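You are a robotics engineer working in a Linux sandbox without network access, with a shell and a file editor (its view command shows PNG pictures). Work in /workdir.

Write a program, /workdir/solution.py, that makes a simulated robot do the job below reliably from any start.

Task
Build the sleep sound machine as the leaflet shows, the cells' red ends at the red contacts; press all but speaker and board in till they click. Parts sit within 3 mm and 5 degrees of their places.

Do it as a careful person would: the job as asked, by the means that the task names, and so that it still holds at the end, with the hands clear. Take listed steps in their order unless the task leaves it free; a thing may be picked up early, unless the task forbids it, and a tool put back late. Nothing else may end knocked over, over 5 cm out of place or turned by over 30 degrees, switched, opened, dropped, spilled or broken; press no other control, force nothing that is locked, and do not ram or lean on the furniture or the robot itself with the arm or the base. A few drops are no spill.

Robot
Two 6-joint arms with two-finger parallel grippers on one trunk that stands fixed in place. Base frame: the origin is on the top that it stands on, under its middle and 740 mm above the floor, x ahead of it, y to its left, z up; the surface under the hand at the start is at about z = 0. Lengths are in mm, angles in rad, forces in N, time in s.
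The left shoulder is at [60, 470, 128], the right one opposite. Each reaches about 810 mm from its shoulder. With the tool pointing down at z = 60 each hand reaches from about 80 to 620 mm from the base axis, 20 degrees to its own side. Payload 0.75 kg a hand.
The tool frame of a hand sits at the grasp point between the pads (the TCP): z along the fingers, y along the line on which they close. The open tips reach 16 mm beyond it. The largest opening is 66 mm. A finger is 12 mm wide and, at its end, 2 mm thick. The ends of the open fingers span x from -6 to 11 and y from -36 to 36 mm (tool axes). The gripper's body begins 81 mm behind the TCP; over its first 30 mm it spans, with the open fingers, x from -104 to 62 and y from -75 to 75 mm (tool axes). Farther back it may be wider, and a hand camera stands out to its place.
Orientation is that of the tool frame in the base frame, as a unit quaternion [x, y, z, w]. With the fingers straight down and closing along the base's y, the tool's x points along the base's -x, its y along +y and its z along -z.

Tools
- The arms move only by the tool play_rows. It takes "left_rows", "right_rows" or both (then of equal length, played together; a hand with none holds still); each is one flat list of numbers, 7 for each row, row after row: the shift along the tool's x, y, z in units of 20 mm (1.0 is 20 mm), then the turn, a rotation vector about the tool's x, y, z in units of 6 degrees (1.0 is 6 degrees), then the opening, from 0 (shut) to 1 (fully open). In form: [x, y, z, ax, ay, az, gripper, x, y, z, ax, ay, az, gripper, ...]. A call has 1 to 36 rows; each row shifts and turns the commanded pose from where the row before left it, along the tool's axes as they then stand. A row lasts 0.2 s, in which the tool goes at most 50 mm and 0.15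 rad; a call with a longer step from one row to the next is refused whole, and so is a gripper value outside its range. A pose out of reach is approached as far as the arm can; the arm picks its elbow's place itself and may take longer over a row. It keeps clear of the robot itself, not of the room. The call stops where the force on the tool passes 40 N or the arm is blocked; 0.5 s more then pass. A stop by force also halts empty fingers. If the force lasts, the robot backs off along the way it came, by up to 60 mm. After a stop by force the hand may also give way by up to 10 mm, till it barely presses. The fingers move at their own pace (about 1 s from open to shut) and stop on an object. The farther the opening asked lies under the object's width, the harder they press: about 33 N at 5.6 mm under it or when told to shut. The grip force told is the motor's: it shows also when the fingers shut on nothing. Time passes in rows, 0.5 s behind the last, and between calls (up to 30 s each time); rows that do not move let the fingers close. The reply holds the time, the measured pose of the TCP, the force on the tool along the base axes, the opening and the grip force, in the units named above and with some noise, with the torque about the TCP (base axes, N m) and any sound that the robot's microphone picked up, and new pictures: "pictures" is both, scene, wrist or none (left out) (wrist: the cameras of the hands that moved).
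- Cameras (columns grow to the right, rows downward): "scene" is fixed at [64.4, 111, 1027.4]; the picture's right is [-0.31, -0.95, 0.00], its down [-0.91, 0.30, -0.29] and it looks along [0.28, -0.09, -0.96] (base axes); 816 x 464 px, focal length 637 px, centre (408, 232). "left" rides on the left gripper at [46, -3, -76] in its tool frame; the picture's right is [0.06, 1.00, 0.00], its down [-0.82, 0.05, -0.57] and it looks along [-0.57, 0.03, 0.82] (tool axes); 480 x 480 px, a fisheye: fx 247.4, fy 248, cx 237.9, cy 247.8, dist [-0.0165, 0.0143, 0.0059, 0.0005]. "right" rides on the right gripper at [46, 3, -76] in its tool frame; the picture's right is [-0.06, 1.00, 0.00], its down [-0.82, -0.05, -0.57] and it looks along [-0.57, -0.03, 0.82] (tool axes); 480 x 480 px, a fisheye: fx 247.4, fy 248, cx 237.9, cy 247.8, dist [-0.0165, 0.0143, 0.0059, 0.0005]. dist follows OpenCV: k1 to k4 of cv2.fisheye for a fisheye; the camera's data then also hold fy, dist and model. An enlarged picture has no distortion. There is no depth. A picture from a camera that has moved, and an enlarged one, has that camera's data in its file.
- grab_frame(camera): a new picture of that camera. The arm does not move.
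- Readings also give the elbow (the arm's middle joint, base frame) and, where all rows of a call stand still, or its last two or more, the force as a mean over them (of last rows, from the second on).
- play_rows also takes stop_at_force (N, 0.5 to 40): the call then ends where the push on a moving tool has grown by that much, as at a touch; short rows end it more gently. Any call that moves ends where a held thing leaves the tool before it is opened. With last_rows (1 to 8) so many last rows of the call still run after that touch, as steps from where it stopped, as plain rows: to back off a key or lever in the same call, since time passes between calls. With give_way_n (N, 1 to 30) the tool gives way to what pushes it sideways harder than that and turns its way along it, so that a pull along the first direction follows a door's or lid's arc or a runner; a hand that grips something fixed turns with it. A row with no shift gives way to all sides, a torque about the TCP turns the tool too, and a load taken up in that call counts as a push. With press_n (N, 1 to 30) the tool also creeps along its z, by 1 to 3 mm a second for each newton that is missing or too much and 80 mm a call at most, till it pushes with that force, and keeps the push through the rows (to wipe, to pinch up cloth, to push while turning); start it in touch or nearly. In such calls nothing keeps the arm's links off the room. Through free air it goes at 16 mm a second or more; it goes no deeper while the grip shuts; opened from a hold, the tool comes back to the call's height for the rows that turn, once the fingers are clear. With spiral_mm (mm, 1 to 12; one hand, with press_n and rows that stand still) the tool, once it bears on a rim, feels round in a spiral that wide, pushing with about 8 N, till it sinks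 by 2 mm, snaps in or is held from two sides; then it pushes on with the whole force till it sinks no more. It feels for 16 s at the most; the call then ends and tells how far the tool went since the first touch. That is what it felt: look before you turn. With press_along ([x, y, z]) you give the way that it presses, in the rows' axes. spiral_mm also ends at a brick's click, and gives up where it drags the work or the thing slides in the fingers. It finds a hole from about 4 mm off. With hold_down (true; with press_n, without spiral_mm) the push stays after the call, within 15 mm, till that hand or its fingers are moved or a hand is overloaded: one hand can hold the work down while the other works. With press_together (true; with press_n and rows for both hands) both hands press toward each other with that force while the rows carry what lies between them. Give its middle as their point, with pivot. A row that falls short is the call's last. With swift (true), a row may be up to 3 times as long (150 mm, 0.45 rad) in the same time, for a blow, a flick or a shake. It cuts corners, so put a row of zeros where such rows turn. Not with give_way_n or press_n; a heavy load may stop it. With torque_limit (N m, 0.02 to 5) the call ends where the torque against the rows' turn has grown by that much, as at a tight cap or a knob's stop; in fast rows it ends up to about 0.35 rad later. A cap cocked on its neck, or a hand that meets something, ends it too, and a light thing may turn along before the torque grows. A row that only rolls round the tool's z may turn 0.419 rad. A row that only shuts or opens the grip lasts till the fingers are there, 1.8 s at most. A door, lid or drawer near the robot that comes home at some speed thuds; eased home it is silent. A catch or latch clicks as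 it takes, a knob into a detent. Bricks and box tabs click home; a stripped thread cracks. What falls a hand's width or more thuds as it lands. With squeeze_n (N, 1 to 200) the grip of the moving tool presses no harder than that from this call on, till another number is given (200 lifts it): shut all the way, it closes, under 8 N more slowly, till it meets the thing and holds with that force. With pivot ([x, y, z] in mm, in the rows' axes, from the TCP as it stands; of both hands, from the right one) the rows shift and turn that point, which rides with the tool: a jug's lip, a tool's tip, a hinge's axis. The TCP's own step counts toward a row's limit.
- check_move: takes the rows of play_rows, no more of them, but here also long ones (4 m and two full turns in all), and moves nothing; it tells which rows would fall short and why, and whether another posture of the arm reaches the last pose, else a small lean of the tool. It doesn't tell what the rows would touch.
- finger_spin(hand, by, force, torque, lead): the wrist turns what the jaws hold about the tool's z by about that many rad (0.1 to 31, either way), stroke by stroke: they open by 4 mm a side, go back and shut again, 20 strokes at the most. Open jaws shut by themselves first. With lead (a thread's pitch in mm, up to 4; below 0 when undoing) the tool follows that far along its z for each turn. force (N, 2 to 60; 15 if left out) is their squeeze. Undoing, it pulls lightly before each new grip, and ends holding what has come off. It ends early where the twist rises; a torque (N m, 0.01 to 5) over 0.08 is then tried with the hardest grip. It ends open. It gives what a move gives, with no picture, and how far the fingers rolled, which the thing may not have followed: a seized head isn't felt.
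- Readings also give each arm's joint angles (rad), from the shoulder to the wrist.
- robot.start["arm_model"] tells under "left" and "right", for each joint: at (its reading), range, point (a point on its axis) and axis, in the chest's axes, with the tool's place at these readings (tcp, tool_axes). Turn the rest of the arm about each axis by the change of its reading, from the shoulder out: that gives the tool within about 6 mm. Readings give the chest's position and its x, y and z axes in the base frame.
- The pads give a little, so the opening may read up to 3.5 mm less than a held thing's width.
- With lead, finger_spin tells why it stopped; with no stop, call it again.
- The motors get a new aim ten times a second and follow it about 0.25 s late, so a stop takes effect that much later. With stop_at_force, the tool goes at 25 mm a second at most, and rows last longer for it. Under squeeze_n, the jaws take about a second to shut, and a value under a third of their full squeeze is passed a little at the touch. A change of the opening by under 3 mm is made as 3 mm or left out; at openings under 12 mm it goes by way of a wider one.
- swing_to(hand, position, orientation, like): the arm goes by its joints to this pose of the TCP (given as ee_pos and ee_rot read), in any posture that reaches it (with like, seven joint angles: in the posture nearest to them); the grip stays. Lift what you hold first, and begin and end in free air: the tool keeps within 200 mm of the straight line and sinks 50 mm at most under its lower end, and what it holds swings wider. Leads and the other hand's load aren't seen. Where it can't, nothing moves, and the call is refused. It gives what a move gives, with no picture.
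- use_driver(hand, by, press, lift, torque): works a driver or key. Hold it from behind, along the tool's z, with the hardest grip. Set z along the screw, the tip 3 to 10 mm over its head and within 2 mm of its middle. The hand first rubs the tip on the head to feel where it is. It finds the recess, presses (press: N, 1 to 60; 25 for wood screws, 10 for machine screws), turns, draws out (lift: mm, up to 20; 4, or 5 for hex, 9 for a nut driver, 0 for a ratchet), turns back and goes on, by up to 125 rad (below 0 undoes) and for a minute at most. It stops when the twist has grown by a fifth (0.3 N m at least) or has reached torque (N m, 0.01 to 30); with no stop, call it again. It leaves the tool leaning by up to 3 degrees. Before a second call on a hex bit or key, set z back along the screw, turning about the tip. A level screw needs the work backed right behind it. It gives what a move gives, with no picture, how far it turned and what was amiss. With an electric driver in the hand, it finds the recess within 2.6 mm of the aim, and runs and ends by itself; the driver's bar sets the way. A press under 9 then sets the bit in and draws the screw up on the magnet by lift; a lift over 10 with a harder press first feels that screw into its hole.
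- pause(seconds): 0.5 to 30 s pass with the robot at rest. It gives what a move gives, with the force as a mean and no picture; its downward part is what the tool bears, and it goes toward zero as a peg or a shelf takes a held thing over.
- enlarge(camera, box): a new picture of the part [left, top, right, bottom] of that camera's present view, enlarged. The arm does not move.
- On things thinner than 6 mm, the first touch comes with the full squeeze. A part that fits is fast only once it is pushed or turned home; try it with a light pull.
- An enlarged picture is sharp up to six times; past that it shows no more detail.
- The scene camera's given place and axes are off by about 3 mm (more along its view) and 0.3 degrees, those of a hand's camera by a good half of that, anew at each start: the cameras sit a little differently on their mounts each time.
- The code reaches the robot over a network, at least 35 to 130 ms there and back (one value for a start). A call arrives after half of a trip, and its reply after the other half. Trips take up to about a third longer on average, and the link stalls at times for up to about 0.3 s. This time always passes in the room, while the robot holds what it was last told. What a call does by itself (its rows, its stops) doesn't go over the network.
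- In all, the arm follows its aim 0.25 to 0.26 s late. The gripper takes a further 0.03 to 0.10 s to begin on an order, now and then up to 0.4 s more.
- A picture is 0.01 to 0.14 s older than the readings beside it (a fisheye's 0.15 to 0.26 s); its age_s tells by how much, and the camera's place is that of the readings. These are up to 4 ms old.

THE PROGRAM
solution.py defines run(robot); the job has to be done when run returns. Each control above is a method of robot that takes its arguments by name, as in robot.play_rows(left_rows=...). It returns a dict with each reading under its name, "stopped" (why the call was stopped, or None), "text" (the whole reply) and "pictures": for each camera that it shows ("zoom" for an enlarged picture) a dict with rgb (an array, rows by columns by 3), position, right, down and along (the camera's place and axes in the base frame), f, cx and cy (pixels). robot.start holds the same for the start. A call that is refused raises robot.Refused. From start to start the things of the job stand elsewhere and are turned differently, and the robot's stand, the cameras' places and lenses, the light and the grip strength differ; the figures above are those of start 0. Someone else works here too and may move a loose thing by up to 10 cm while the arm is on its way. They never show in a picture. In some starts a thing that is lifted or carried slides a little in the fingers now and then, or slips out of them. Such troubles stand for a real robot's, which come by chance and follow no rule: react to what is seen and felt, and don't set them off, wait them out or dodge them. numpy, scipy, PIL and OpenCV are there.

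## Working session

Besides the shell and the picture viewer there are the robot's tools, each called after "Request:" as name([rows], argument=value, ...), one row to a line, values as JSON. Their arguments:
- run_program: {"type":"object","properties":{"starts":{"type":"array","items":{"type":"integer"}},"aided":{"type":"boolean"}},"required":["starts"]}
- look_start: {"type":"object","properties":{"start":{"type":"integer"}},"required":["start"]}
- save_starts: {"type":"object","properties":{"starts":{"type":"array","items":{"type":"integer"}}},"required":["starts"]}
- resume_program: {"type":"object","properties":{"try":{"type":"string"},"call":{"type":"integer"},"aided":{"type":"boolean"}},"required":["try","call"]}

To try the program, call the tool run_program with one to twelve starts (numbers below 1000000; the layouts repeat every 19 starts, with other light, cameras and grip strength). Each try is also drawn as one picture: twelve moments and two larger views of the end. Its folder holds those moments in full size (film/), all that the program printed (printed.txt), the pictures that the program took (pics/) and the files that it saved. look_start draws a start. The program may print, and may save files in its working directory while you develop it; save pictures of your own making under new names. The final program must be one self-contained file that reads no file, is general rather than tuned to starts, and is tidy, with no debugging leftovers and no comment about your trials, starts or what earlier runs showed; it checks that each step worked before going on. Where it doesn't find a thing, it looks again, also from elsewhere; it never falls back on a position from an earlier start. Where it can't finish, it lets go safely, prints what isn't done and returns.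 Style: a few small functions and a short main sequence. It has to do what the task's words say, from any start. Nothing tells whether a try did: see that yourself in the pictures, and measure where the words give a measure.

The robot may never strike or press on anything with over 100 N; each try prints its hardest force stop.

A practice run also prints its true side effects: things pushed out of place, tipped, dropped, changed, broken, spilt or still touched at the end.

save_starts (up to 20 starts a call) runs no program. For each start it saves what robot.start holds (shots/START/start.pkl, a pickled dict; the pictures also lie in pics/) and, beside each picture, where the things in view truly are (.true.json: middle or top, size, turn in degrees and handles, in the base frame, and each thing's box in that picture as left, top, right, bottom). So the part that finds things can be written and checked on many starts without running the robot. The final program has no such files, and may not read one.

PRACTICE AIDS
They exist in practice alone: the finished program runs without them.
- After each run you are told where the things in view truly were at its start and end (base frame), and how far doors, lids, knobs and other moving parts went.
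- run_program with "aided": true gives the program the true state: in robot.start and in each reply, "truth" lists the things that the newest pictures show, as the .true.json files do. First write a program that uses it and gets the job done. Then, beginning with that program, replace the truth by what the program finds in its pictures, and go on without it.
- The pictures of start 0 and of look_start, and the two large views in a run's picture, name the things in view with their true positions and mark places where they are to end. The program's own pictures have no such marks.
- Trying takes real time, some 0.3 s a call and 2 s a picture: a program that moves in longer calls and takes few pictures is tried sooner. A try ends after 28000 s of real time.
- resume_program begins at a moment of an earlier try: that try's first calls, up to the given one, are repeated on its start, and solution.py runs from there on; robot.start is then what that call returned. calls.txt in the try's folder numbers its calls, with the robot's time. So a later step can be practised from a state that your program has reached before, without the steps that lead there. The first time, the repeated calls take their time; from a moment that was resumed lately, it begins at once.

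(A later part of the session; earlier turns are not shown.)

```bash
cd /workdir; python3 st.py 028
```

```text
## 028_start1 END t 1066 calls 449
  0 c38 held [ 0.09 -0.09 -1.4  -0.56  0.64 -5.  ] 0.84 (-0.4,0.6|4.1) SNAPh@8/9 z0.2 S[0.1 -0.5 2.2 t1 m0.69] S[0.1 -0.5 1.4 t2 m0.77]
  1 c90 (0.1,0.5|2.8) SNAPh@4/7 z-0.0 S[-0.2 -0.6 2.8 t1 m0.77] S[-0.2 -0.5 2.7 t1 m0.76]
  2 c140 (-0.7,0.2|-0.1) z-0.6 S[-0.4 0.4 -0.4 t0 m1.30]
  3 c164 (-0.3,-0.3|-0.4) z-1.1 S[0.0 -0.1 0.1 t0 m0.77]
  4 c188 (0.3,-1.1|4.4) SNAPh@0/12 z4.4 S[0.2 0.0 0.1 t0 m0.94]
  5 c220 (-0.2,-1.5|2.8) z2.7 S[0.3 0.2 0.5 t1 m0.82] SNAPf@24/26 S[0.2 0.0 0.3 t1 m0.78]
  6 c263 (-0.3,-2.4|8.3) (1.6,-1.6|8.5) held [-0.29 -0.09  1.47  0.18  2.84  0.13] 0.91 (0.3,-0.9|4.6) SNAPh@24/25 z0.8 S[-0.1 0.1 0.7 t0 m0.95] S[2.4 -1.0 -0.5 t4 m0.88]
  7 c322 (-0.4,-0.8|1.0) SNAPh@12/13 z-0.2 S[-0.4 -0.6 -1.1 t1 m0.92] S[-0.6 0.1 -1.2 t1 m0.76]
  8 c362 held [-0.04  0.05  0.08 -0.55  0.02 -0.02] 0.47 (-0.2,-0.5|1.7) SNAPh@24/26 z0.3 S[-0.1 0.1 -0.3 t0 m0.92] S[-0.2 0.2 -0.4 t0 m0.93]
  9 c404 (0.2,-1.0|1.7) SNAPh@8/12 z0.6 S[-0.1 0.2 0.1 t0 m1.02] S[-0.1 0.2 0.1 t0 m1.02]
## 028_start2 END t 1353 calls 580
  0 c38 [39] head pan, tilt: [0.237, 1.058] [41] head pan, tilt: [0.237, 1.058] [43] head pan, tilt: [0.237, 1.058] [45] head pan, tilt: [0.237, 1.058] [46] head pan, tilt: [0.237, 1.058] [47] head pan, tilt: [0.237, 1.058] [48] head pan, tilt: [0.237, 1.058] [49] head pan, tilt: [0.237, 1.058] [51] head pan, tilt: [0.237, 1.058] [52] head pan, tilt: [0.237, 1.058] [55] head pan, tilt: [0.237, 1.058] [56] head pan, tilt: [0.237, 1.058] [57] head pan, tilt: [0.237, 1.058] [58] head pan, tilt: [0.237, 1.058] (-0.0,0.1|4.3) [59] head pan, tilt: [0.237, 1.058] [60] head pan, tilt: [0.237, 1.058] SNAPh@12/9 [62] head pan,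 tilt: [0.237, 1.058] [63] head pan, tilt: [0.237, 1.058] z0.9 [64] head pan, tilt: [0.237, 1.058] [65] head pan, tilt: [0.237, 1.058] [66] head pan, tilt: [0.237, 1.058] [67] head pan, tilt: [0.237, 1.058] S[-1.1 -0.6 2.6 t3 m0.87] [69] head pan, tilt: [0.237, 1.058] [70] head pan, tilt: [0.237, 1.058] [71] head pan, tilt: [0.237, 1.058] [72] head pan, tilt: [0.237, 1.058] [73] head pan, tilt: [0.237, 1.058] [74] head pan, tilt: [0.237, 1.058] [75] head pan, tilt: [0.237, 1.058] [76] head pan, tilt: [0.237, 1.058] [77] head pan, tilt: [0.237, 1.058] [78] head pan, tilt: [0.237, 1.058] [79] head pan, tilt: [0.237, 1.058] [80] head pan, tilt: [0.237, 1.058] [81] head pan, tilt: [0.237, 1.058] [82] head pan, tilt: [0.237, 1.058] [83] head pan, tilt: [0.237, 1.058] [84] head pan, tilt: [0.237, 1.058] [85] head pan, tilt: [0.237, 1.058] [86] head pan, tilt: [0.237, 1.058] [87] head pan, tilt: [0.237, 1.058] [88] head pan, tilt: [0.237, 1.058] [89] head pan, tilt: [0.237, 1.058] [90] head pan, tilt: [0.237, 1.058] S[1.0 1.0 -1.9 t2 m0.77]
  1 c91 [92] head pan, tilt: [0.237, 1.058] [94] head pan, tilt: [0.237, 1.058] [96] head pan, tilt: [0.237, 1.058] [97] head pan, tilt: [0.237, 1.058] [98] head pan, tilt: [0.237, 1.058] [99] head pan, tilt: [0.237, 1.058] [100] head pan, tilt: [0.237, 1.058] held [ 0.53 -0.07 -1.86  0.07  1.49  0.21] 0.59 [102] head pan, tilt: [0.237, 1.058] [105] head pan, tilt: [0.237, 1.058] [106] head pan, tilt: [0.237, 1.058] [107] head pan, tilt: [0.237, 1.058] (0.3,0.3|2.8) SNAPh@0/10 [109] head pan, tilt: [0.237, 1.058] [110] head pan, tilt: [0.237, 1.058] [111] head pan, tilt: [0.237, 1.058] [112] head pan, tilt: [0.237, 1.058] [113] head pan, tilt: [0.237, 1.058] z1.2 [114] head pan, tilt: [0.237, 1.058] [115] head pan, tilt: [0.237, 1.058] [116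] head pan, tilt: [0.237, 1.058] [117] head pan, tilt: [0.237, 1.058] S[1.2 -0.0 -2.6 t3 m0.71] [119] head pan, tilt: [0.237, 1.058] [120] head pan, tilt: [0.237, 1.058] [121] head pan, tilt: [0.237, 1.058] [122] head pan, tilt: [0.237, 1.058] [123] head pan, tilt: [0.237, 1.058] [124] head pan, tilt: [0.237, 1.058] [125] head pan, tilt: [0.237, 1.058] [126] head pan, tilt: [0.237, 1.058] [127] head pan, tilt: [0.237, 1.058] [128] head pan, tilt: [0.237, 1.058] [129] head pan, tilt: [0.237, 1.058] [130] head pan, tilt: [0.237, 1.058] [131] head pan, tilt: [0.237, 1.058] [132] head pan, tilt: [0.237, 1.058] [133] head pan, tilt: [0.237, 1.058] [134] head pan, tilt: [0.237, 1.058] [135] head pan, tilt: [0.237, 1.058] [136] head pan, tilt: [0.237, 1.058] [137] head pan, tilt: [0.237, 1.058] [138] head pan, tilt: [0.237, 1.058] [139] head pan, tilt: [0.237, 1.058] [140] head pan, tilt: [0.237, 1.058] S[-1.7 -0.6 2.6 t2 m0.83]
  2 c141 [142] head pan, tilt: [0.237, 1.058] [144] head pan, tilt: [0.237, 1.058] [146] head pan, tilt: [0.237, 1.058] [147] head pan, tilt: [0.237, 1.058] [148] head pan, tilt: [0.237, 1.058] [149] head pan, tilt: [0.237, 1.058] [150] head pan, tilt: [0.237, 1.058] [152] head pan, tilt: [0.237, 1.058] [155] head pan, tilt: [0.237, 1.058] [156] head pan, tilt: [0.237, 1.058] [157] head pan, tilt: [0.237, 1.058] [158] head pan, tilt: [0.237, 1.058] (-0.4,-0.7|-0.2) [159] head pan, tilt: [0.237, 1.058] [160] head pan, tilt: [0.237, 1.058] z-0.2 [161] head pan, tilt: [0.237, 1.058] [162] head pan, tilt: [0.237, 1.058] [163] head pan, tilt: [0.237, 1.058] [164] head pan, tilt: [0.237, 1.058] S[-0.1 -0.2 0.3 t0 m1.28]
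  3 c165 [166] head pan, tilt: [0.237, 1.058] [168] head pan, tilt: [0.237, 1.058] [170] head pan, tilt: [0.237, 1.058] [171] head pan, tilt: [0.237, 1.058] [172] head pan, tilt: [0.237, 1.058] [173] head pan, tilt: [0.237, 1.058] [174] head pan, tilt: [0.237, 1.058] held [-0.54  0.08  0.71  0.76 -0.63 -1.74] 0.29 [176] head pan, tilt: [0.237, 1.058] held [ 0.04  0.5   0.02  1.15 -0.24 -0.31] 0.27 [179] head pan, tilt: [0.237, 1.058] [180] head pan, tilt: [0.237, 1.058] [181] head pan, tilt: [0.237, 1.058] [182] head pan, tilt: [0.237, 1.058] (0.9,-1.3|1.0) [183] head pan, tilt: [0.237, 1.058] [184] head pan, tilt: [0.237, 1.058] z0.7 [185] head pan, tilt: [0.237, 1.058] [186] head pan, tilt: [0.237, 1.058] [187] head pan, tilt: [0.237, 1.058] [188] head pan, tilt: [0.237, 1.058] S[-0.2 0.1 -0.0 t0 m0.98]
  4 c189 [190] head pan, tilt: [0.237, 1.058] [191] head pan, tilt: [0.237, 1.058] [193] head pan, tilt: [0.237, 1.058] [195] head pan, tilt: [0.237, 1.058] [197] head pan, tilt: [0.237, 1.058] [199] head pan, tilt: [0.237, 1.058] [200] head pan, tilt: [0.237, 1.058] [201] head pan, tilt: [0.237, 1.058] [202] head pan, tilt: [0.237, 1.058] [203] head pan, tilt: [0.237, 1.058] [205] head pan, tilt: [0.237, 1.058] [208] head pan, tilt: [0.237, 1.058] [209] head pan, tilt: [0.237, 1.058] [210] head pan, tilt: [0.237, 1.058] [211] head pan, tilt: [0.237, 1.058] (-0.8,1.1|1.3) [212] head pan, tilt: [0.237, 1.058] [213] head pan, tilt: [0.237, 1.058] SNAPh@12/15 [215] head pan, tilt: [0.237, 1.058] [216] head pan, tilt: [0.237, 1.058] z-0.1 [217] head pan, tilt: [0.237, 1.058] [218] head pan, tilt: [0.237, 1.058] [219] head pan, tilt: [0.237, 1.058] [220] head pan, tilt: [0.237, 1.058] S[0.0 -0.3 -0.0 t1 m0.93]
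  5 c221 [222] head pan, tilt: [0.237, 1.058] [224] head pan, tilt: [0.237, 1.058] [226] head pan, tilt: [0.237, 1.058] [227] head pan, tilt: [0.237, 1.058] [228] head pan, tilt: [0.237, 1.058] [229] head pan, tilt: [0.237, 1.058] [230] head pan, tilt: [0.237, 1.058] [232] head pan, tilt: [0.237, 1.058] [235] head pan, tilt: [0.237, 1.058] [236] head pan, tilt: [0.237, 1.058] [237] head pan, tilt: [0.237, 1.058] [238] head pan, tilt: [0.237, 1.058] (-1.0,0.1|2.4) [239] head pan, tilt: [0.237, 1.058] [240] head pan, tilt: [0.237, 1.058] [241] head pan, tilt: [0.237, 1.058] [242] head pan, tilt: [0.237, 1.058] [243] head pan, tilt: [0.237, 1.058] [244] head pan, tilt: [0.237, 1.058] [245] head pan, tilt: [0.237, 1.058] z2.1 [246] head pan, tilt: [0.237, 1.058] [247] head pan, tilt: [0.237, 1.058] [248] head pan, tilt: [0.237, 1.058] [249] head pan, tilt: [0.237, 1.058] S[0.1 -0.0 0.1 t1 m1.14] [251] head pan, tilt: [0.237, 1.058] [252] head pan, tilt: [0.237, 1.058] [253] head pan, tilt: [0.237, 1.058] [254] head pan, tilt: [0.237, 1.058] [255] head pan, tilt: [0.237, 1.058] [256] head pan, tilt: [0.237, 1.058] [257] head pan, tilt: [0.237, 1.058] [258] head pan, tilt: [0.237, 1.058] [259] head pan, tilt: [0.237, 1.058] SNAPf@28/28 [261] head pan, tilt: [0.237, 1.058] [262] head pan, tilt: [0.237, 1.058] [263] head pan, tilt: [0.237, 1.058] [264] head pan, tilt: [0.237, 1.058] S[-0.1 -0.0 -0.1 t0 m1.13]
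  6 c265 [266] head pan, tilt: [0.237, 1.058] [268] head pan, tilt: [0.237, 1.058] [270] head pan, tilt: [0.237, 1.058] [271] head pan, tilt: [0.237, 1.058] [272] head pan, tilt: [0.237, 1.058] [273] head pan, tilt: [0.237, 1.058] [274] head pan, tilt: [0.237, 1.058] [276] head pan, tilt: [0.237, 1.058] [279] head pan, tilt: [0.237, 1.058] [280] head pan, tilt: [0.237, 1.058] [281] head pan, tilt: [0.237, 1.058] [282] head pan, tilt: [0.237, 1.058] (-0.7,-0.3|6.0) [283] head pan, tilt: [0.237, 1.058] [284] head pan, tilt: [0.237, 1.058] [285] head pan, tilt: [0.237, 1.058] (2.0,1.5|6.0) [286] head pan, tilt: [0.237, 1.058] [287] head pan, tilt: [0.237, 1.058] [288] head pan, tilt: [0.237, 1.058] [291] head pan, tilt: [0.237, 1.058] [292] head pan, tilt: [0.237, 1.058] [293] head pan, tilt: [0.237, 1.058] [294] head pan, tilt: [0.237, 1.058] (-3.1,0.8|15.7) [295] head pan, tilt: [0.237, 1.058] [296] head pan, tilt: [0.237, 1.058] [297] head pan, tilt: [0.237, 1.058] (-2.6,-1.1|15.7) [298] head pan, tilt: [0.237, 1.058] [299] head pan, tilt: [0.237, 1.058] [300] head pan, tilt: [0.237, 1.058] [303] head pan, tilt: [0.237, 1.058] [304] head pan, tilt: [0.237, 1.058] [305] head pan, tilt: [0.237, 1.058] [306] head pan, tilt: [0.237, 1.058] (-1.0,1.8|5.8) [307] head pan, tilt: [0.237, 1.058] [308] head pan, tilt: [0.237, 1.058] [309] head pan, tilt: [0.237, 1.058] (-0.1,1.9|14.8) [310] head pan, tilt: [0.237, 1.058] [311] head pan, tilt: [0.237, 1.058] [312] head pan, tilt: [0.237, 1.058] [315] head pan, tilt: [0.237, 1.058] [316] head pan, tilt: [0.237, 1.058] [317] head pan, tilt: [0.237, 1.058] [318] head pan, tilt: [0.237, 1.058] (-2.3,2.5|16.2) [319] head pan, tilt: [0.237, 1.058] [320] head pan, tilt: [0.237, 1.058] [321] head pan, tilt: [0.237, 1.058] (0.0,0.2|16.0) [322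] head pan, tilt: [0.237, 1.058] [323] head pan, tilt: [0.237, 1.058] [324] head pan, tilt: [0.237, 1.058] [327] head pan, tilt: [0.237, 1.058] [328] head pan, tilt: [0.237, 1.058] [329] head pan, tilt: [0.237, 1.058] [330] head pan, tilt: [0.237, 1.058] (-0.6,1.9|6.2) [331] head pan, tilt: [0.237, 1.058] [332] head pan, tilt: [0.237, 1.058] [333] head pan, tilt: [0.237, 1.058] (-3.4,-1.9|14.8) [334] head pan, tilt: [0.237, 1.058] [335] head pan, tilt: [0.237, 1.058] !!cartridge: the cartridge does not go into its seat [336] head pan, tilt: [0.237, 1.058] [337] head pan, tilt: [0.237, 1.058] [338] head pan, tilt: [0.237, 1.058] [339] head pan, tilt: [0.237, 1.058] [340] head pan, tilt: [0.237, 1.058] [341] head pan, tilt: [0.237, 1.058] [343] head pan, tilt: [0.237, 1.058] [345] head pan, tilt: [0.237, 1.058] [347] head pan, tilt: [0.237, 1.058] [348] head pan, tilt: [0.237, 1.058] [349] head pan, tilt: [0.237, 1.058] [350] head pan, tilt: [0.237, 1.058] [351] head pan, tilt: [0.237, 1.058] [353] head pan, tilt: [0.237, 1.058] [356] head pan, tilt: [0.237, 1.058] [357] head pan, tilt: [0.237, 1.058] [358] head pan, tilt: [0.237, 1.058] [359] head pan, tilt: [0.237, 1.058] (-0.6,0.7|6.4) [360] head pan, tilt: [0.237, 1.058] [361] head pan, tilt: [0.237, 1.058] [362] head pan, tilt: [0.237, 1.058] (-1.1,2.5|15.5) [363] head pan, tilt: [0.237, 1.058] [364] head pan, tilt: [0.237, 1.058] [365] head pan, tilt: [0.237, 1.058] [368] head pan, tilt: [0.237, 1.058] [369] head pan, tilt: [0.237, 1.058] [370] head pan, tilt: [0.237, 1.058] [371] head pan, tilt: [0.237, 1.058] (-0.6,0.8|6.7) [372] head pan, tilt: [0.237, 1.058] [373] head pan, tilt: [0.237, 1.058] [374] head pan, tilt: [0.237, 1.058] (0.7,1.1|6.5) [375] head pan, tilt: [0.237, 1.058] [376] head pan, tilt: [0.237, 1.058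] [377] head pan, tilt: [0.237, 1.058] [380] head pan, tilt: [0.237, 1.058] [382] head pan, tilt: [0.237, 1.058] [385] head pan, tilt: [0.237, 1.058] [386] head pan, tilt: [0.237, 1.058] [387] head pan, tilt: [0.237, 1.058] [388] head pan, tilt: [0.237, 1.058] (-1.1,0.7|6.3) [389] head pan, tilt: [0.237, 1.058] [390] head pan, tilt: [0.237, 1.058] [391] head pan, tilt: [0.237, 1.058] (2.1,2.6|6.3) [392] head pan, tilt: [0.237, 1.058] [393] head pan, tilt: [0.237, 1.058] [394] head pan, tilt: [0.237, 1.058] [397] head pan, tilt: [0.237, 1.058] [399] head pan, tilt: [0.237, 1.058] [402] head pan, tilt: [0.237, 1.058] [403] head pan, tilt: [0.237, 1.058] [404] head pan, tilt: [0.237, 1.058] [405] head pan, tilt: [0.237, 1.058] (-2.4,1.8|8.3) [406] head pan, tilt: [0.237, 1.058] [407] head pan, tilt: [0.237, 1.058] [408] head pan, tilt: [0.237, 1.058] (0.4,-0.0|5.7) [409] head pan, tilt: [0.237, 1.058] [410] head pan, tilt: [0.237, 1.058] [411] head pan, tilt: [0.237, 1.058] [414] head pan, tilt: [0.237, 1.058] [416] head pan, tilt: [0.237, 1.058] [419] head pan, tilt: [0.237, 1.058] [420] head pan, tilt: [0.237, 1.058] [421] head pan, tilt: [0.237, 1.058] [422] head pan, tilt: [0.237, 1.058] (-0.1,2.4|8.6) [423] head pan, tilt: [0.237, 1.058] [424] head pan, tilt: [0.237, 1.058] [425] head pan, tilt: [0.237, 1.058] (-1.2,-0.3|4.9) [426] head pan, tilt: [0.237, 1.058] [427] head pan, tilt: [0.237, 1.058] [428] head pan, tilt: [0.237, 1.058] [429] head pan, tilt: [0.237, 1.058] [430] head pan, tilt: [0.237, 1.058] SNAPh@24/25 [432] head pan, tilt: [0.237, 1.058] z1.5 [433] head pan, tilt: [0.237, 1.058] [434] head pan, tilt: [0.237, 1.058] [435] head pan, tilt: [0.237, 1.058] [436] head pan, tilt: [0.237, 1.058] S[-2.5 1.4 -0.6 t4 m0.67] [438] head pan, tilt: [0.237, 1.058] [439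] head pan, tilt: [0.237, 1.058] [440] head pan, tilt: [0.237, 1.058] [441] head pan, tilt: [0.237, 1.058] [442] head pan, tilt: [0.237, 1.058] [443] head pan, tilt: [0.237, 1.058] [444] head pan, tilt: [0.237, 1.058] [445] head pan, tilt: [0.237, 1.058] [446] head pan, tilt: [0.237, 1.058] [447] head pan, tilt: [0.237, 1.058] [448] head pan, tilt: [0.237, 1.058] [449] head pan, tilt: [0.237, 1.058] S[-2.8 1.7 -0.8 t5 m0.70]
  7 c450 [451] head pan, tilt: [0.237, 1.058] [453] head pan, tilt: [0.237, 1.058] [455] head pan, tilt: [0.237, 1.058] [457] head pan, tilt: [0.237, 1.058] [458] head pan, tilt: [0.237, 1.058] [459] head pan, tilt: [0.237, 1.058] [460] head pan, tilt: [0.237, 1.058] [461] head pan, tilt: [0.237, 1.058] [463] head pan, tilt: [0.237, 1.058] [466] head pan, tilt: [0.237, 1.058] [467] head pan, tilt: [0.237, 1.058] [468] head pan, tilt: [0.237, 1.058] [469] head pan, tilt: [0.237, 1.058] (-1.1,-1.9|0.7) [470] head pan, tilt: [0.237, 1.058] [471] head pan, tilt: [0.237, 1.058] [472] head pan, tilt: [0.237, 1.058] SNAPh@16/19 [474] head pan, tilt: [0.237, 1.058] z-0.8 [475] head pan, tilt: [0.237, 1.058] [476] head pan, tilt: [0.237, 1.058] [477] head pan, tilt: [0.237, 1.058] [478] head pan, tilt: [0.237, 1.058] S[-1.2 -1.8 -2.1 t1 m0.91] [480] head pan, tilt: [0.237, 1.058] [481] head pan, tilt: [0.237, 1.058] [482] head pan, tilt: [0.237, 1.058] [483] head pan, tilt: [0.237, 1.058] [484] head pan, tilt: [0.237, 1.058] [485] head pan, tilt: [0.237, 1.058] [486] head pan, tilt: [0.237, 1.058] [487] head pan, tilt: [0.237, 1.058] [488] head pan, tilt: [0.237, 1.058] [489] head pan, tilt: [0.237, 1.058] [490] head pan, tilt: [0.237, 1.058] [491] head pan, tilt: [0.237, 1.058] S[-1.3 -1.8 -2.2 t1 m0.85]
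  8 c492 [493] head pan, tilt: [0.237, 1.058] [495] head pan, tilt: [0.237, 1.058] [497] head pan, tilt: [0.237, 1.058] [498] head pan, tilt: [0.237, 1.058] [499] head pan, tilt: [0.237, 1.058] [500] head pan, tilt: [0.237, 1.058] [501] head pan, tilt: [0.237, 1.058] [503] head pan, tilt: [0.237, 1.058] [506] head pan, tilt: [0.237, 1.058] [507] head pan, tilt: [0.237, 1.058] [508] head pan, tilt: [0.237, 1.058] [509] head pan, tilt: [0.237, 1.058] (1.6,-0.1|10.9) [510] head pan, tilt: [0.237, 1.058] [511] head pan, tilt: [0.237, 1.058] [512] head pan, tilt: [0.237, 1.058] (-0.2,-0.9|1.2) [513] head pan, tilt: [0.237, 1.058] [514] head pan, tilt: [0.237, 1.058] [515] head pan, tilt: [0.237, 1.058] [516] head pan, tilt: [0.237, 1.058] [517] head pan, tilt: [0.237, 1.058] SNAPh@24/27 [519] head pan, tilt: [0.237, 1.058] z-0.1 [520] head pan, tilt: [0.237, 1.058] [521] head pan, tilt: [0.237, 1.058] [522] head pan, tilt: [0.237, 1.058] [523] head pan, tilt: [0.237, 1.058] S[-0.4 0.2 -1.5 t1 m1.02] [525] head pan, tilt: [0.237, 1.058] [526] head pan, tilt: [0.237, 1.058] [527] head pan, tilt: [0.237, 1.058] [528] head pan, tilt: [0.237, 1.058] [529] head pan, tilt: [0.237, 1.058] [530] head pan, tilt: [0.237, 1.058] [531] head pan, tilt: [0.237, 1.058] [532] head pan, tilt: [0.237, 1.058] [533] head pan, tilt: [0.237, 1.058] [534] head pan, tilt: [0.237, 1.058] [535] head pan, tilt: [0.237, 1.058] [536] head pan, tilt: [0.237, 1.058] S[-0.4 0.1 -1.5 t1 m1.04]
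  9 c537 [538] head pan, tilt: [0.237, 1.058] [540] head pan, tilt: [0.237, 1.058] [542] head pan, tilt: [0.237, 1.058] [543] head pan, tilt: [0.237, 1.058] [544] head pan, tilt: [0.237, 1.058] [545] head pan, tilt: [0.237, 1.058] [546] head pan, tilt: [0.237, 1.058] [548] head pan, tilt: [0.237, 1.058] [551] head pan, tilt: [0.237, 1.058] [552] head pan, tilt: [0.237, 1.058] [553] head pan, tilt: [0.237, 1.058] [554] head pan, tilt: [0.237, 1.058] (-0.7,0.0|1.9) [555] head pan, tilt: [0.237, 1.058] [556] head pan, tilt: [0.237, 1.058] [557] head pan, tilt: [0.237, 1.058] [558] head pan, tilt: [0.237, 1.058] [559] head pan, tilt: [0.237, 1.058] SNAPh@24/26 [561] head pan, tilt: [0.237, 1.058] z0.8 [562] head pan, tilt: [0.237, 1.058] [563] head pan, tilt: [0.237, 1.058] [564] head pan, tilt: [0.237, 1.058] [565] head pan, tilt: [0.237, 1.058] S[0.2 0.1 -0.2 t1 m1.20] [567] head pan, tilt: [0.237, 1.058] [568] head pan, tilt: [0.237, 1.058] [569] head pan, tilt: [0.237, 1.058] [570] head pan, tilt: [0.237, 1.058] [571] head pan, tilt: [0.237, 1.058] [572] head pan, tilt: [0.237, 1.058] [573] head pan, tilt: [0.237, 1.058] [574] head pan, tilt: [0.237, 1.058] [575] head pan, tilt: [0.237, 1.058] [576] head pan, tilt: [0.237, 1.058] [577] head pan, tilt: [0.237, 1.058] [578] head pan, tilt: [0.237, 1.058] S[0.1 0.3 -0.4 t1 m1.22] [580] head pan, tilt: [0.237, 1.058]
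## 028_start5 END t 1210 calls 456
  0 c38 (-0.1,-0.5|3.1) SNAPh@4/6 z-0.0 S[-0.9 -0.1 0.9 t1 m0.59] S[1.6 -0.7 -3.2 t3 m0.60]
  1 c90 (0.8,-0.3|2.8) SNAPh@4/5 z0.2 S[-2.9 0.9 4.4 t2 m0.72] S[-2.8 0.9 4.2 t3 m0.72]
  2 c140 held [-0.06  0.    2.33  0.36  0.07 -0.04] 1.06 (0.2,-0.8|0.4) z0.4 S[0.2 -0.3 0.2 t1 m1.13]
  3 c164 !!board: the board is no longer under the hand (0.3,-0.2|0.3) z0.2 S[-0.7 0.3 0.7 t0 m0.70]
  4 c196 (0.0,0.2|2.3) SNAPh@28/26 z0.8 S[0.0 -0.0 0.1 t0 m0.95]
  5 c294 (0.0,1.1|2.0) z2.0 S[0.1 -0.4 2.0 t0 m0.83] SNAPf@24/26 S[0.0 -0.2 0.8 t0 m0.84]
  6 c337 (-0.3,2.6|7.0) (3.2,1.1|7.2) held [ 0.9   0.04  1.13 -0.02  4.76  0.03] 0.64 (1.7,2.7|5.5) (-0.3,4.1|7.8) held [ 0.18  0.1  -0.42  0.11  4.04 -0.01] 0.74 (0.1,5.7|9.8) (0.4,3.6|9.8) held [ 0.73 -0.01  0.68 -0.3   5.55 -0.13] 0.71 (1.2,5.1|8.7) (-0.3,2.5|8.6) held [ 0.1   0.03 -0.18  0.09  4.46  0.05] 0.80 (1.1,0.9|6.9) (-2.7,3.7|9.1) !!cartridge: the cartridge does not go into its seat !!cartridge: the cartridge is no longer under the hand !!cartridge: the cartridge is no longer under the hand !!cartridge: the fingers are 0.0 mm apart on the cartridge !!cartridge: the cartridge is no longer under the hand !!cartridge: the cartridge is no longer under the hand !!Traceback (most recent call last): !!sol.Trouble: the cartridge could not be fitted
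```

```bash
cd /workdir; ls; wc -l src/*; cat src/a_geometry.py src/b_parts.py
```

```text
__pycache__
ba.py
base.py
core.py
dev.py
devrun.py
exp1.py
exp2.py
exp3.py
exp4.py
find.py
harness.py
job.py
kin.py
lay.py
lg.sh
mk.py
models.py
mont.py
p.py
pics
refine.py
runs
shots
show.py
sol.py
solution.py
src
st.py
start0
t1.py
t2.py
t3.py
t4.py
t5.py
t6.py
t7.py
tb.py
tf.py
tl.py
tl2.py
tp.py
tv.py
v.py
vis.py
vv.py
wrap.py
  154 src/a_geometry.py
  116 src/b_parts.py
  252 src/c_vision.py
  154 src/d_arm.py
  390 src/e_job.py
 1066 total
"""Builds the sleep sound machine with two arms, guided by their hand cameras.

Each arm first learns the errors of its joint readings from several views of the chassis. Every part
is then found by its colour, measured by the edges of its shape, picked, measured again in the
fingers, lowered into its seat and pressed till it clicks. Poses are 4 x 4 matrices, lengths in mm.
"""
from dataclasses import dataclass, field

import cv2
import numpy as np
from scipy import fft
from scipy.optimize import least_squares
from scipy.spatial.transform import Rotation

DEG = np.pi / 180
BOTH = (-1, 1)
UP = np.array([0, 0, 1.])
SIDES = {'left': 1, 'right': -1}
note = lambda *a, **k: None  # dev


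class Trouble(Exception):
    """A step did not work."""


# ---------------------------------------------------------------- poses

def frame(R=np.eye(3), p=(0, 0, 0)):
    T = np.eye(4)
    T[:3, :3], T[:3, 3] = R, p
    return T


def about(axis, angle):
    """The turn about x, y or z (0, 1, 2)."""
    R, i, j = np.eye(3), (axis + 1) % 3, (axis + 2) % 3
    R[i, i] = R[j, j] = np.cos(angle)
    R[j, i], R[i, j] = np.sin(angle), -np.sin(angle)
    return R


def at(x=0, y=0, z=0, yaw=0):
    return frame(about(2, yaw), (x, y, z))


def inv(T):
    return frame(T[:3, :3].T, -T[:3, :3].T @ T[:3, 3])


def apply(T, points):
    return np.asarray(points, float) @ T[:3, :3].T + T[:3, 3]


def to_vector(T):
    return np.r_[T[:3, 3], Rotation.from_matrix(T[:3, :3]).as_rotvec()]


def to_pose(v):
    return frame(Rotation.from_rotvec(v[3:]).as_matrix(), v[:3])


def blend(A, B, t):
    return A @ to_pose(to_vector(inv(A) @ B) * t)


def yaw_of(T):
    return np.arctan2(T[1, 0], T[0, 0])


def levelled(T):
    return at(*T[:2, 3], yaw=yaw_of(T))


def apart(A, B):
    return np.linalg.norm(A[:2, 3] - B[:2, 3])


def over(v):
    return np.maximum(v, 0)


def spread(sigmas, F=np.eye(4)):
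    """The covariance of a pose whose errors are `sigmas` along and about the axes of its frame F."""
    R, p = F[:3, :3], F[:3, 3]
    root = np.block([[R, np.cross(p, R.T).T], [0 * R, R]]) * sigmas
    return root @ root.T


# ---------------------------------------------------------------- the arms' build

ELBOW_OFFSET, LINK, HAND, TIP = 59.55, 300, 199.65, 16
STIFFNESS = np.array([400, 380, 200, 80, 80, 80]) * 1e3
ROW_UNIT = np.array([20] * 3 + [6 * DEG] * 3)
OPEN = 66


def shoulder(side):
    return np.array([60, 470. * SIDES[side], 128])


def forward(side, q):
    """The tool's pose at these joint angles, and how its position moves with each joint."""
    s, R, p, axes, pivots = SIDES[side], np.eye(3), shoulder(side), [], []
    links = [(0, 0, 0), (ELBOW_OFFSET, 0, LINK), (0, 0, LINK), (0, 0, 0), (0, 0, 0), (0, 0, HAND)]
    for angle, axis, link in zip(q, (2, 1, 1, 2, 1, 2), links):
        sign = -s if axis == 2 else 1
        axes.append(sign * R[:, axis])
        pivots.append(p)
        R = R @ about(axis, sign * angle)
        p = p + R @ link
    return frame(R, p), np.cross(axes, p - pivots)


def wrist(side, T):
    return T[:3, 3] - HAND * T[:3, 2] - shoulder(side)


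def joints(side, T):
    s, w, upper = SIDES[side], wrist(side, T), np.hypot(ELBOW_OFFSET, LINK)
    heading, out, far = np.arctan2(w[1], w[0]), np.hypot(w[0], w[1]), np.linalg.norm(w)
    lean = np.arctan2(out, w[2]) - np.arccos(np.clip((upper**2 + far**2 - LINK**2) / (2 * upper * far), -1, 1))
    fore = np.arctan2(out - upper * np.sin(lean), w[2] - upper * np.cos(lean))
    lift = lean - np.arctan2(ELBOW_OFFSET, LINK)
    M = (about(2, heading) @ about(1, fore)).T @ T[:3, :3]
    return np.array([-s * heading, lift, fore - lift, -s * np.arctan2(M[1, 2], M[0, 2]),
                     np.arccos(np.clip(M[2, 2], -1, 1)), -s * np.arctan2(M[2, 1], -M[2, 0])])


def camera_mount(side):
    s = SIDES[side]
    R = Rotation.align_vectors([[.0603 * s, .9982, 0], [-.5736, .0346 * s, .8184]], [[1, 0, 0], [0, 0, 1]])[0]
    return frame(R.as_matrix(), [46.3, -2.75 * s, -75.6])


def hand_points(opening):
    """Points on the hand's outside in the tool frame: 24 on the fingers' ends, then the rest."""
    ends = [[x, y * (opening / 2 + thick * k), z] for y in BOTH for k in (0, 1)
            for z, thick, xs in ((TIP, 2, (-2.7, 9.3)), (4, 6.5, (-4.5, 12)), (-10, 12, (-6, 15))) for x in xs]
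    roots = [[x, y * (opening / 2 + 25), -40] for x in (-14, 22) for y in BOTH]
    body = [[x, y, z] for x in (-104, -60, -20, 20, 62) for y in (-75, -38, 0, 38, 75) for z in (-81, -111)]
    return np.array(ends + roots + body)


def awkwardness(side, T, opening, obstacles=()):
    """How bad a tool pose is: far reach, elbow out, joints near their stops, the hand close to things."""
    q, reach, P = joints(side, T), np.linalg.norm(wrist(side, T)), apply(T, hand_points(opening))
    elbow = (25 - LINK * np.sin(q[1])) * abs(np.sin(q[0])) + 50 * abs(np.cos(q[0]))
    cost = .15 * over(reach - 560) + 10 * over(reach - 592) + .3 * over(elbow - 70) + 2 * over(elbow - 105)
    cost += 1e3 * over([abs(q[3]) - 2.75, abs(q[5]) - 2.75, q[4] - 2.05, .35 - q[4], q[2] - 2.9]).sum()
    cost += 3 * over(80 - np.hypot(*P.T[:2]).min()) + 1.5 * over(118 - np.hypot(*(P - shoulder(side)).T[:2]).min())
    cost += .2 * over(P[:, 0].max() - 460) + 5 * over(25 - P[24:, 2].min())
    return cost + sum(over(4 - clearance(shape, apply(inv(X), P)).min()) ** 2 for shape, X in obstacles)


# ---------------------------------------------------------------- the parts

PLAIN, DARK, RED, GREEN, PURPLE, CREAM, BLUE, TEAL, ORANGE = range(9)
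# How a surface of each colour differs from a plain one in log red, green and blue, where that is sure.
CONTRAST = np.array([[0, 0, 0], [-1, -1, -1], [1.2, -.6, -.6], [-.9, .9, 0], [.2, -.9, .7],
                     [0, 0, 0], [0, 0, 0], [-.9, .45, .45], [1.1, 0, -1.1]])
# Each colour's direction in (log red / green, log blue / green) from the table's grey, and its least strength.
HUES = {RED: (1, 0, .3), GREEN: (-.87, -.5, .07), PURPLE: (.5, .87, .25), CREAM: (.65, -.76, .035),
        BLUE: (-.74, .67, .24), TEAL: (-1, -.06, .2), ORANGE: (.73, -.68, .25)}
AROUND = np.array([[np.cos(a), np.sin(a)] for a in (np.arange(180) + .5) * 2 * DEG])


def block(x, y, half_x, half_y, bottom, top, colour, corner=0, bevel=0, rounded=False):
    """An upright solid. A shape is an array of these; one without height is a mark or a hole."""
    return [x, y, half_x, half_y, corner, bottom, top, colour, bevel, rounded]


def disc(x, y, radius, bottom, top, colour, bevel=0):
    return block(x, y, radius, radius, bottom, top, colour, radius, bevel)


def outline(solid):
    return solid[:2] + np.sign(AROUND) * (solid[2:4] - solid[4]) + solid[4] * AROUND


def corners(shape, margin=0):
    return np.array([[*p, z] for s in shape for p in (outline(s) + margin * AROUND)[7::15] for z in s[5:7]])


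def clearance(shape, points):
    middle = np.c_[shape[:, :2], shape[:, 5:7].mean(1)]
    d = np.abs(points[:, None] - middle) - np.c_[shape[:, 2:4] - shape[:, 4:5], shape[:, 6] - middle[:, 2]]
    return np.maximum(np.linalg.norm(over(d[..., :2]), axis=2) - shape[:, 4], d[..., 2])


def moved(shape, T):
    return shape + np.r_[T[:2, 3], 0, 0, 0, T[2, 3], T[2, 3], 0, 0, 0]


CHASSIS = np.array([
    block(0, 0, 80, 29, 0, 5.56, DARK, 9), block(0, 0, 76.6, 25.6, 5.56, 9.65, DARK, 5.8, 1.2, True),
    disc(-50, 0, 16, 9.65, 21, DARK), disc(-50, 0, 13.9, 21, 21, DARK),
    *[disc(x, 17 * s, 4, 9.65, 26, DARK) for x in (-12, 68) for s in BOTH],
    *[disc(x, -17, 2, 26, 31.5, DARK) for x in (-12, 68)],
    *[block(x, y * s, 2.8, 1.34, 9.65, 16.7, DARK) for x in (9, 47) for y in (4, 22) for s in BOTH],
    *[block(x, 13 * s, 1.5, 5, 9.65, 22.3, colour) for x, colour in ((.55, DARK), (55.9, RED)) for s in BOTH],
    *[block(38.9, 13 * s, *half, 9.65, 9.65, RED) for half in ((3.95, .96), (.96, 3.95)) for s in BOTH]])
CELL = np.array([disc(0, 0, 6.9, -25, 12.15, PURPLE), disc(0, 0, 6.9, 12.15, 23.95, RED)])
SPEAKER = np.array([disc(0, 0, 22.5, 20.7, 29.7, PLAIN), disc(0, 0, 20.35, 29.7, 29.7, DARK)])
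SHAFTS = np.array([disc(-35, 0, 2, 7, 22.6, PLAIN), *[disc(x, -10, 3, 7, 26.4, PLAIN) for x in (-8, 28)]])
BOARD = np.array([
    block(0, 0, 46, 23, 0, 0, GREEN), *[disc(40 * s, -17, 2.4, 0, 0, PLAIN) for s in BOTH], *SHAFTS,
    block(-35, 0, 3.9, 3.9, 0, 7, DARK), *[block(x, -10, 5.9, 5.9, 0, 7, PLAIN) for x in (-8, 28)],
    block(10, 15, 13.4, 4.95, 0, 8, DARK, 3.7), block(-20, 12, 6, 4, 0, 1.5, DARK), disc(32, 8, 3, 0, 8.3, DARK)])
COVER = np.array([
    block(0, 0, 79.9, 28.9, 0, 37.4, CREAM, 9, 1.84, True), block(38, 15, 14, 5.5, 37.4, 37.4, DARK),
    disc(-50, 0, 22.55, 37.4, 40.8, CREAM), disc(-50, 0, 19.15, 40.8, 40.8, PLAIN),
    disc(-7, 0, 3.5, 37.4, 37.4, DARK), *[disc(x, -10, 4.6, 37.4, 37.4, DARK) for x in (20, 56)]])
GRILLE = np.array([disc(0, 0, 23.5, 5.7, 15, BLUE, 2.3)])
CARTRIDGE = np.array([block(0, 0, 13, 4.5, 8.4, 37, TEAL, 1.8, 1)])
BUTTON = np.array([disc(0, 0, 7, 0, 13, ORANGE, 1)])
KNOB = np.array([disc(0, 0, 10.87, 0, 15.85, DARK, .92)])


@dataclass(eq=False)
class Part:
    name: str
    shape: np.ndarray
    colours: list            # what it is found by
    least_match: float       # below this a sighting is not trusted
    side: str = None         # the hand that fits it
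    seat: np.ndarray = field(default_factory=frame)  # its place on the chassis
    grips: list = ()         # each: point, how far the tips pass it, direction of closing, width
    hover: float = 0         # the height over the seat at which it is lined up
    proud: float = 0         # higher than this over the seat it stands on a rim
    presses: list = ()       # where the fingertips press it home
    period: int = 360        # degrees after which it looks the same; 0 if it is round
    clicks: bool = True
    rests_at: float = 0      # its origin over the surface that it lies on
    tilt: float = .004       # how far from level it may lie
    axes: np.ndarray = field(default_factory=frame)  # of its shape
    done: bool = False


def parts_in_order():
    lying = frame(about(1, np.pi / 2))
    return [
        *[Part('cell', CELL, [PURPLE, RED], 1.1, 'left', at(28, y, 16.7), [((0, 0, 0), 3.5, 0, 14)], 17, 8,
               [(-14, 0, 7), (14, 0, 7)], rests_at=7, axes=lying) for y in (13, -13)],
        Part('speaker', SPEAKER, [DARK], 1.6, 'left', at(-50, 0, 9.65), [((0, 0, 26), 5, 0, 45)], 16, 4,
             period=0, clicks=False),
        Part('board', BOARD, [GREEN], 1, 'left', at(28, 0, 27.6), [((-8, -10, 4.5), 2.5, a, 11.8) for a in (0, 90)],
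             12, 3, clicks=False, rests_at=10, tilt=.13),
        Part('cover', COVER, [CREAM], 1.35, 'right', at(0, 0, 5.56), [((0, 0, 26), 10, 0, 58)], 36, 8),
        Part('grille', GRILLE, [BLUE], .95, 'right', at(-50, 0, 40.7), [((0, 0, 10.5), 3, 0, 47)], 11, 4.5,
             [(0, 0, 15)], period=0),
        Part('cartridge', CARTRIDGE, [TEAL], 1, 'right', at(38, 15, 28), [((0, 0, 30), 6, 0, 9), ((0, 0, 30), 6, 90, 26)],
             20, 5, [(0, 0, 37)], period=180, rests_at=.5),
        Part('button', BUTTON, [ORANGE], 1, 'right', at(-7, 0, 44), [((0, 0, 9), 4.5, 0, 14)], 11, 4.5,
             [(0, 0, 13)], period=0),
        *[Part('knob', KNOB, [DARK], 1.2, 'right', at(x, -10, 44), [((0, 0, 11), 5, 0, 22)], 15, 7,
               [(0, 0, 16)], period=0) for x in (20, 56)]]


def machine(parts):
    """The chassis with what has been fitted so far, as one part."""
    done = [p for p in parts if p.done and p.shape is not CELL]
    shape, colour = CHASSIS, DARK
    if any(p.shape is COVER for p in done):
        shafts = moved(SHAFTS, done[1].seat)
        shafts[:, 5] = done[2].seat[2, 3] + COVER[0, 6]
        shape, colour, done = np.vstack([CHASSIS[:1], shafts]), CREAM, done[2:]
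    shape = np.vstack([shape] + [moved(p.shape, p.seat) for p in done])
    return Part('chassis', shape, [colour], .9 if done else 1.2, grips=[((0, 0, 7.5), 3, 0, width) for width in (58,)])
```

```bash
cd /workdir; cat src/d_arm.py
```

```text
# ---------------------------------------------------------------- moving and looking

def line(A, B, step):
    change = to_vector(inv(A) @ B)
    count = int(max(np.linalg.norm(change[:3]) / step, np.linalg.norm(change[3:]) / .1)) + 1
    return [blend(A, B, (k + 1) / count) for k in range(count)]


def within_reach(side, T):
    w = wrist(side, T)
    return at(*w[:2] * min(0, np.sqrt(596**2 - w[2]**2) / np.hypot(*w[:2]) - 1)) @ T


def sweep(side, A, B):
    """A path that arcs round the trunk and turns the hand as its joints allow."""
    ends = np.array([[np.hypot(*T[:2, 3]), np.arctan2(T[1, 3], T[0, 3]), T[2, 3], *joints(side, T)] for T in (A, B)])
    path = [A]
    for t in np.linspace(0, 1, 201)[1:]:
        out, bearing, z, *q = np.array([1 - t, t]) @ ends
        T = within_reach(side, frame(forward(side, q)[0][:3, :3], about(2, bearing) @ [out, 0, z]))
        change = to_vector(inv(path[-1]) @ T)
        if t == 1 or np.linalg.norm(change[:3]) > 30 or np.linalg.norm(change[3:]) > .11:
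            path.append(T)
    return path[1:]


def viewpoint(side, point, distance, spin=0, sideways=0, lean=0):
    """A tool pose from which the hand's camera looks at a point; angles in degrees."""
    s, way, choices = SIDES[side], point - shoulder(side), []
    for pitch in range(-30, 60, 5):
        R = (about(2, np.arctan2(way[1], way[0])) @ about(1, np.pi - pitch * DEG)
             @ about(0, s * sideways * DEG) @ about(2, -s * spin * DEG))
        T = frame(R, point - R @ (camera_mount(side)[:3, 3] + distance * np.array([-.15, 0, .99])))
        choices.append((awkwardness(side, T, OPEN) + .2 * abs(pitch - lean) + over(85 - T[2, 3]), pitch, T))
    return min(choices)[2]


class Arm:
    """An arm and what it has seen. Its poses are true ones: the errors of its readings are taken out."""

    def __init__(self, robot, side):
        self.robot, self.side, self.reply = robot, side, robot.start
        self.lens = robot.start['pictures'][side]
        self.errors = np.zeros(12)  # of the six joint readings, then of the camera's mount
        self.lag = np.zeros(6)      # by which the joints stay behind on the way down
        self.command, self.opening, self.clicks = self.reading(), OPEN, 0
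        self.chassis, self.grey, self.hold, self.loose, self.to_search = None, None, None, [], []

    def reading(self):
        return frame(Rotation.from_quat(self.reply[self.side + '_ee_rot']).as_matrix(), self.reply[self.side + '_ee_pos'])

    def width(self):
        return self.reply[self.side + '_gripper_width']

    def offset(self, T, angles):
        return forward(self.side, joints(self.side, T) + angles)[0]

    def pose(self):
        return self.offset(self.reading(), self.errors[:6])

    def aim(self):
        return self.offset(self.command, self.errors[:6] - self.lag)

    def camera(self, reading, errors):
        return self.offset(reading, errors[:6]) @ camera_mount(self.side) @ to_pose(errors[6:12])

    def play(self, path, **options):
        """Goes through these poses, a row each. Tells whether it came to the end."""
        for first in range(0, len(path), 36):
            rows = []
            for T in path[first:first + 36]:
                row = (to_vector(inv(self.command) @ self.offset(T, self.lag - self.errors[:6])) / ROW_UNIT).round(2)
                self.command = self.command @ to_pose(row * ROW_UNIT)
                rows += [*row.tolist(), self.opening / OPEN]
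            self.reply = self.robot.play_rows(**{self.side + '_rows': rows}, **options)
            self.clicks += any(sound in self.reply['text'] for sound in ('snap', 'click'))
            if self.reply['stopped'] or 'out of reach' in self.reply['text']:
                self.command = self.reading()
                return False
        return True

    def follow(self, path):
        if not self.play(path + path[-1:]):
            raise Trouble(f"the {self.side} arm was stopped: {self.reply['stopped'] or 'out of reach'}")

    def move(self, T, step=6):
        self.follow(line(self.aim(), T, step))

    def set_opening(self, opening):
        self.opening = min(opening, OPEN)
        self.play([self.aim()])

    def travel(self, T, height=115):
        A = self.aim()
        A_up, T_up = [within_reach(self.side, at(z=over(height - X[2, 3])) @ X) for X in (A, T)]
        self.follow(line(A, A_up, 12) + sweep(self.side, A_up, T_up) + line(T_up, T, 12))

    def park(self):
        self.travel(frame(about(1, np.pi), (340, 430 * SIDES[self.side], 200)))

    def descend(self, T, up, farther=0):
        """Comes down to T and farther, at a steady pace and with a run-up that takes up the joints' friction."""
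        heights = np.linspace(18, -farther, round(10 + farther / 2))
        path = [self.offset(at(*up * height) @ T, [0, -.0025 * over(height), 0, 0, 0, 0]) for height in heights]
        return self.play(line(self.aim(), path[0], 10) + path)

    def settle(self, T, up, shares=(1, .5, .35)):
        """Comes down to T several times, and learns how far the joints lag."""
        for share in shares:
            if not self.descend(T, up):
                raise Trouble('the hand met something')
            note('settle', self.pose()[:3, 3] - T[:3, 3])  # dev
            self.lag += share * (joints(self.side, T) - joints(self.side, self.pose()))

    def bear(self, T, force):
        """With the tool held up near T, aims so far beyond that the soft joints press straight down with this force."""
        rest = at(z=self.pose()[2, 3] - T[2, 3]) @ T
        gives = forward(self.side, joints(self.side, rest))[1] @ [0, 0, -force] / STIFFNESS
        done = self.play(line(self.aim(), self.offset(rest, gives), 3))  # dev
        note('push', force, self, T)  # dev
        return done  # dev
        return self.play(line(self.aim(), self.offset(rest, gives), 3))

    def cover_hand(self, picture, tool):
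        """Marks what the fingers hide in a picture that is taken with the tool at this pose."""
        finger = np.array([[9.5, -.3, 16.5], [-3, -.3, 16.5], [9.5, 3, 16.5], [-14, -.3, -50],
                           [22, -.3, -40], [22, 30, -40], [-14, 30, -40]]) + [0, self.width() / 2, 0]
        for y in BOTH:
            picture.fill(picture.hidden, tool, finger * [1, y, 1], 1)
        return picture

    def look(self, points):
        """An enlarged picture of these points."""
        camera = self.camera(self.reading(), self.errors)
        P = apply(inv(camera), points)
        P = P[:, :2] / np.maximum(P[:, 2:], 1)
        low, high = np.clip(P.min(0), -1.3, 1.1), np.clip(P.max(0), -1.1, 1.3)
        (u, v), half = (low + high) / 2, max(.16, (high - low).max() / 2)
        ends = fisheye_pixels(self.lens, np.array([[[u + x * half, v + y * half, 1] for x in BOTH] for y in BOTH]))
        box = np.clip([ends[:, 0, 0].max(), ends[0, :, 1].max(), ends[:, 1, 0].min(), ends[1, :, 1].min()], 0, 480)
        shot = self.robot.enlarge(camera=self.side, box=box.astype(int).tolist())['pictures']['zoom']
        rgb = cv2.GaussianBlur(shot['rgb'].astype(np.float32), (0, 0), .6)
        picture = self.cover_hand(Picture(rgb, shot['f'], (shot['cx'], shot['cy']), camera), self.pose())
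        note('look', self, picture)  # dev
        return picture

    def look_at(self, part, pose, margin):
        return self.look(apply(pose @ part.axes, corners(part.shape, margin)))

    def look_around(self, place, half=150):
        self.travel(viewpoint(self.side, np.r_[place[:2], 0], 2.1 * half), 130)
        return self.look([[place[0] + x * half, place[1] + y * half, 0] for x in BOTH for y in BOTH])
```

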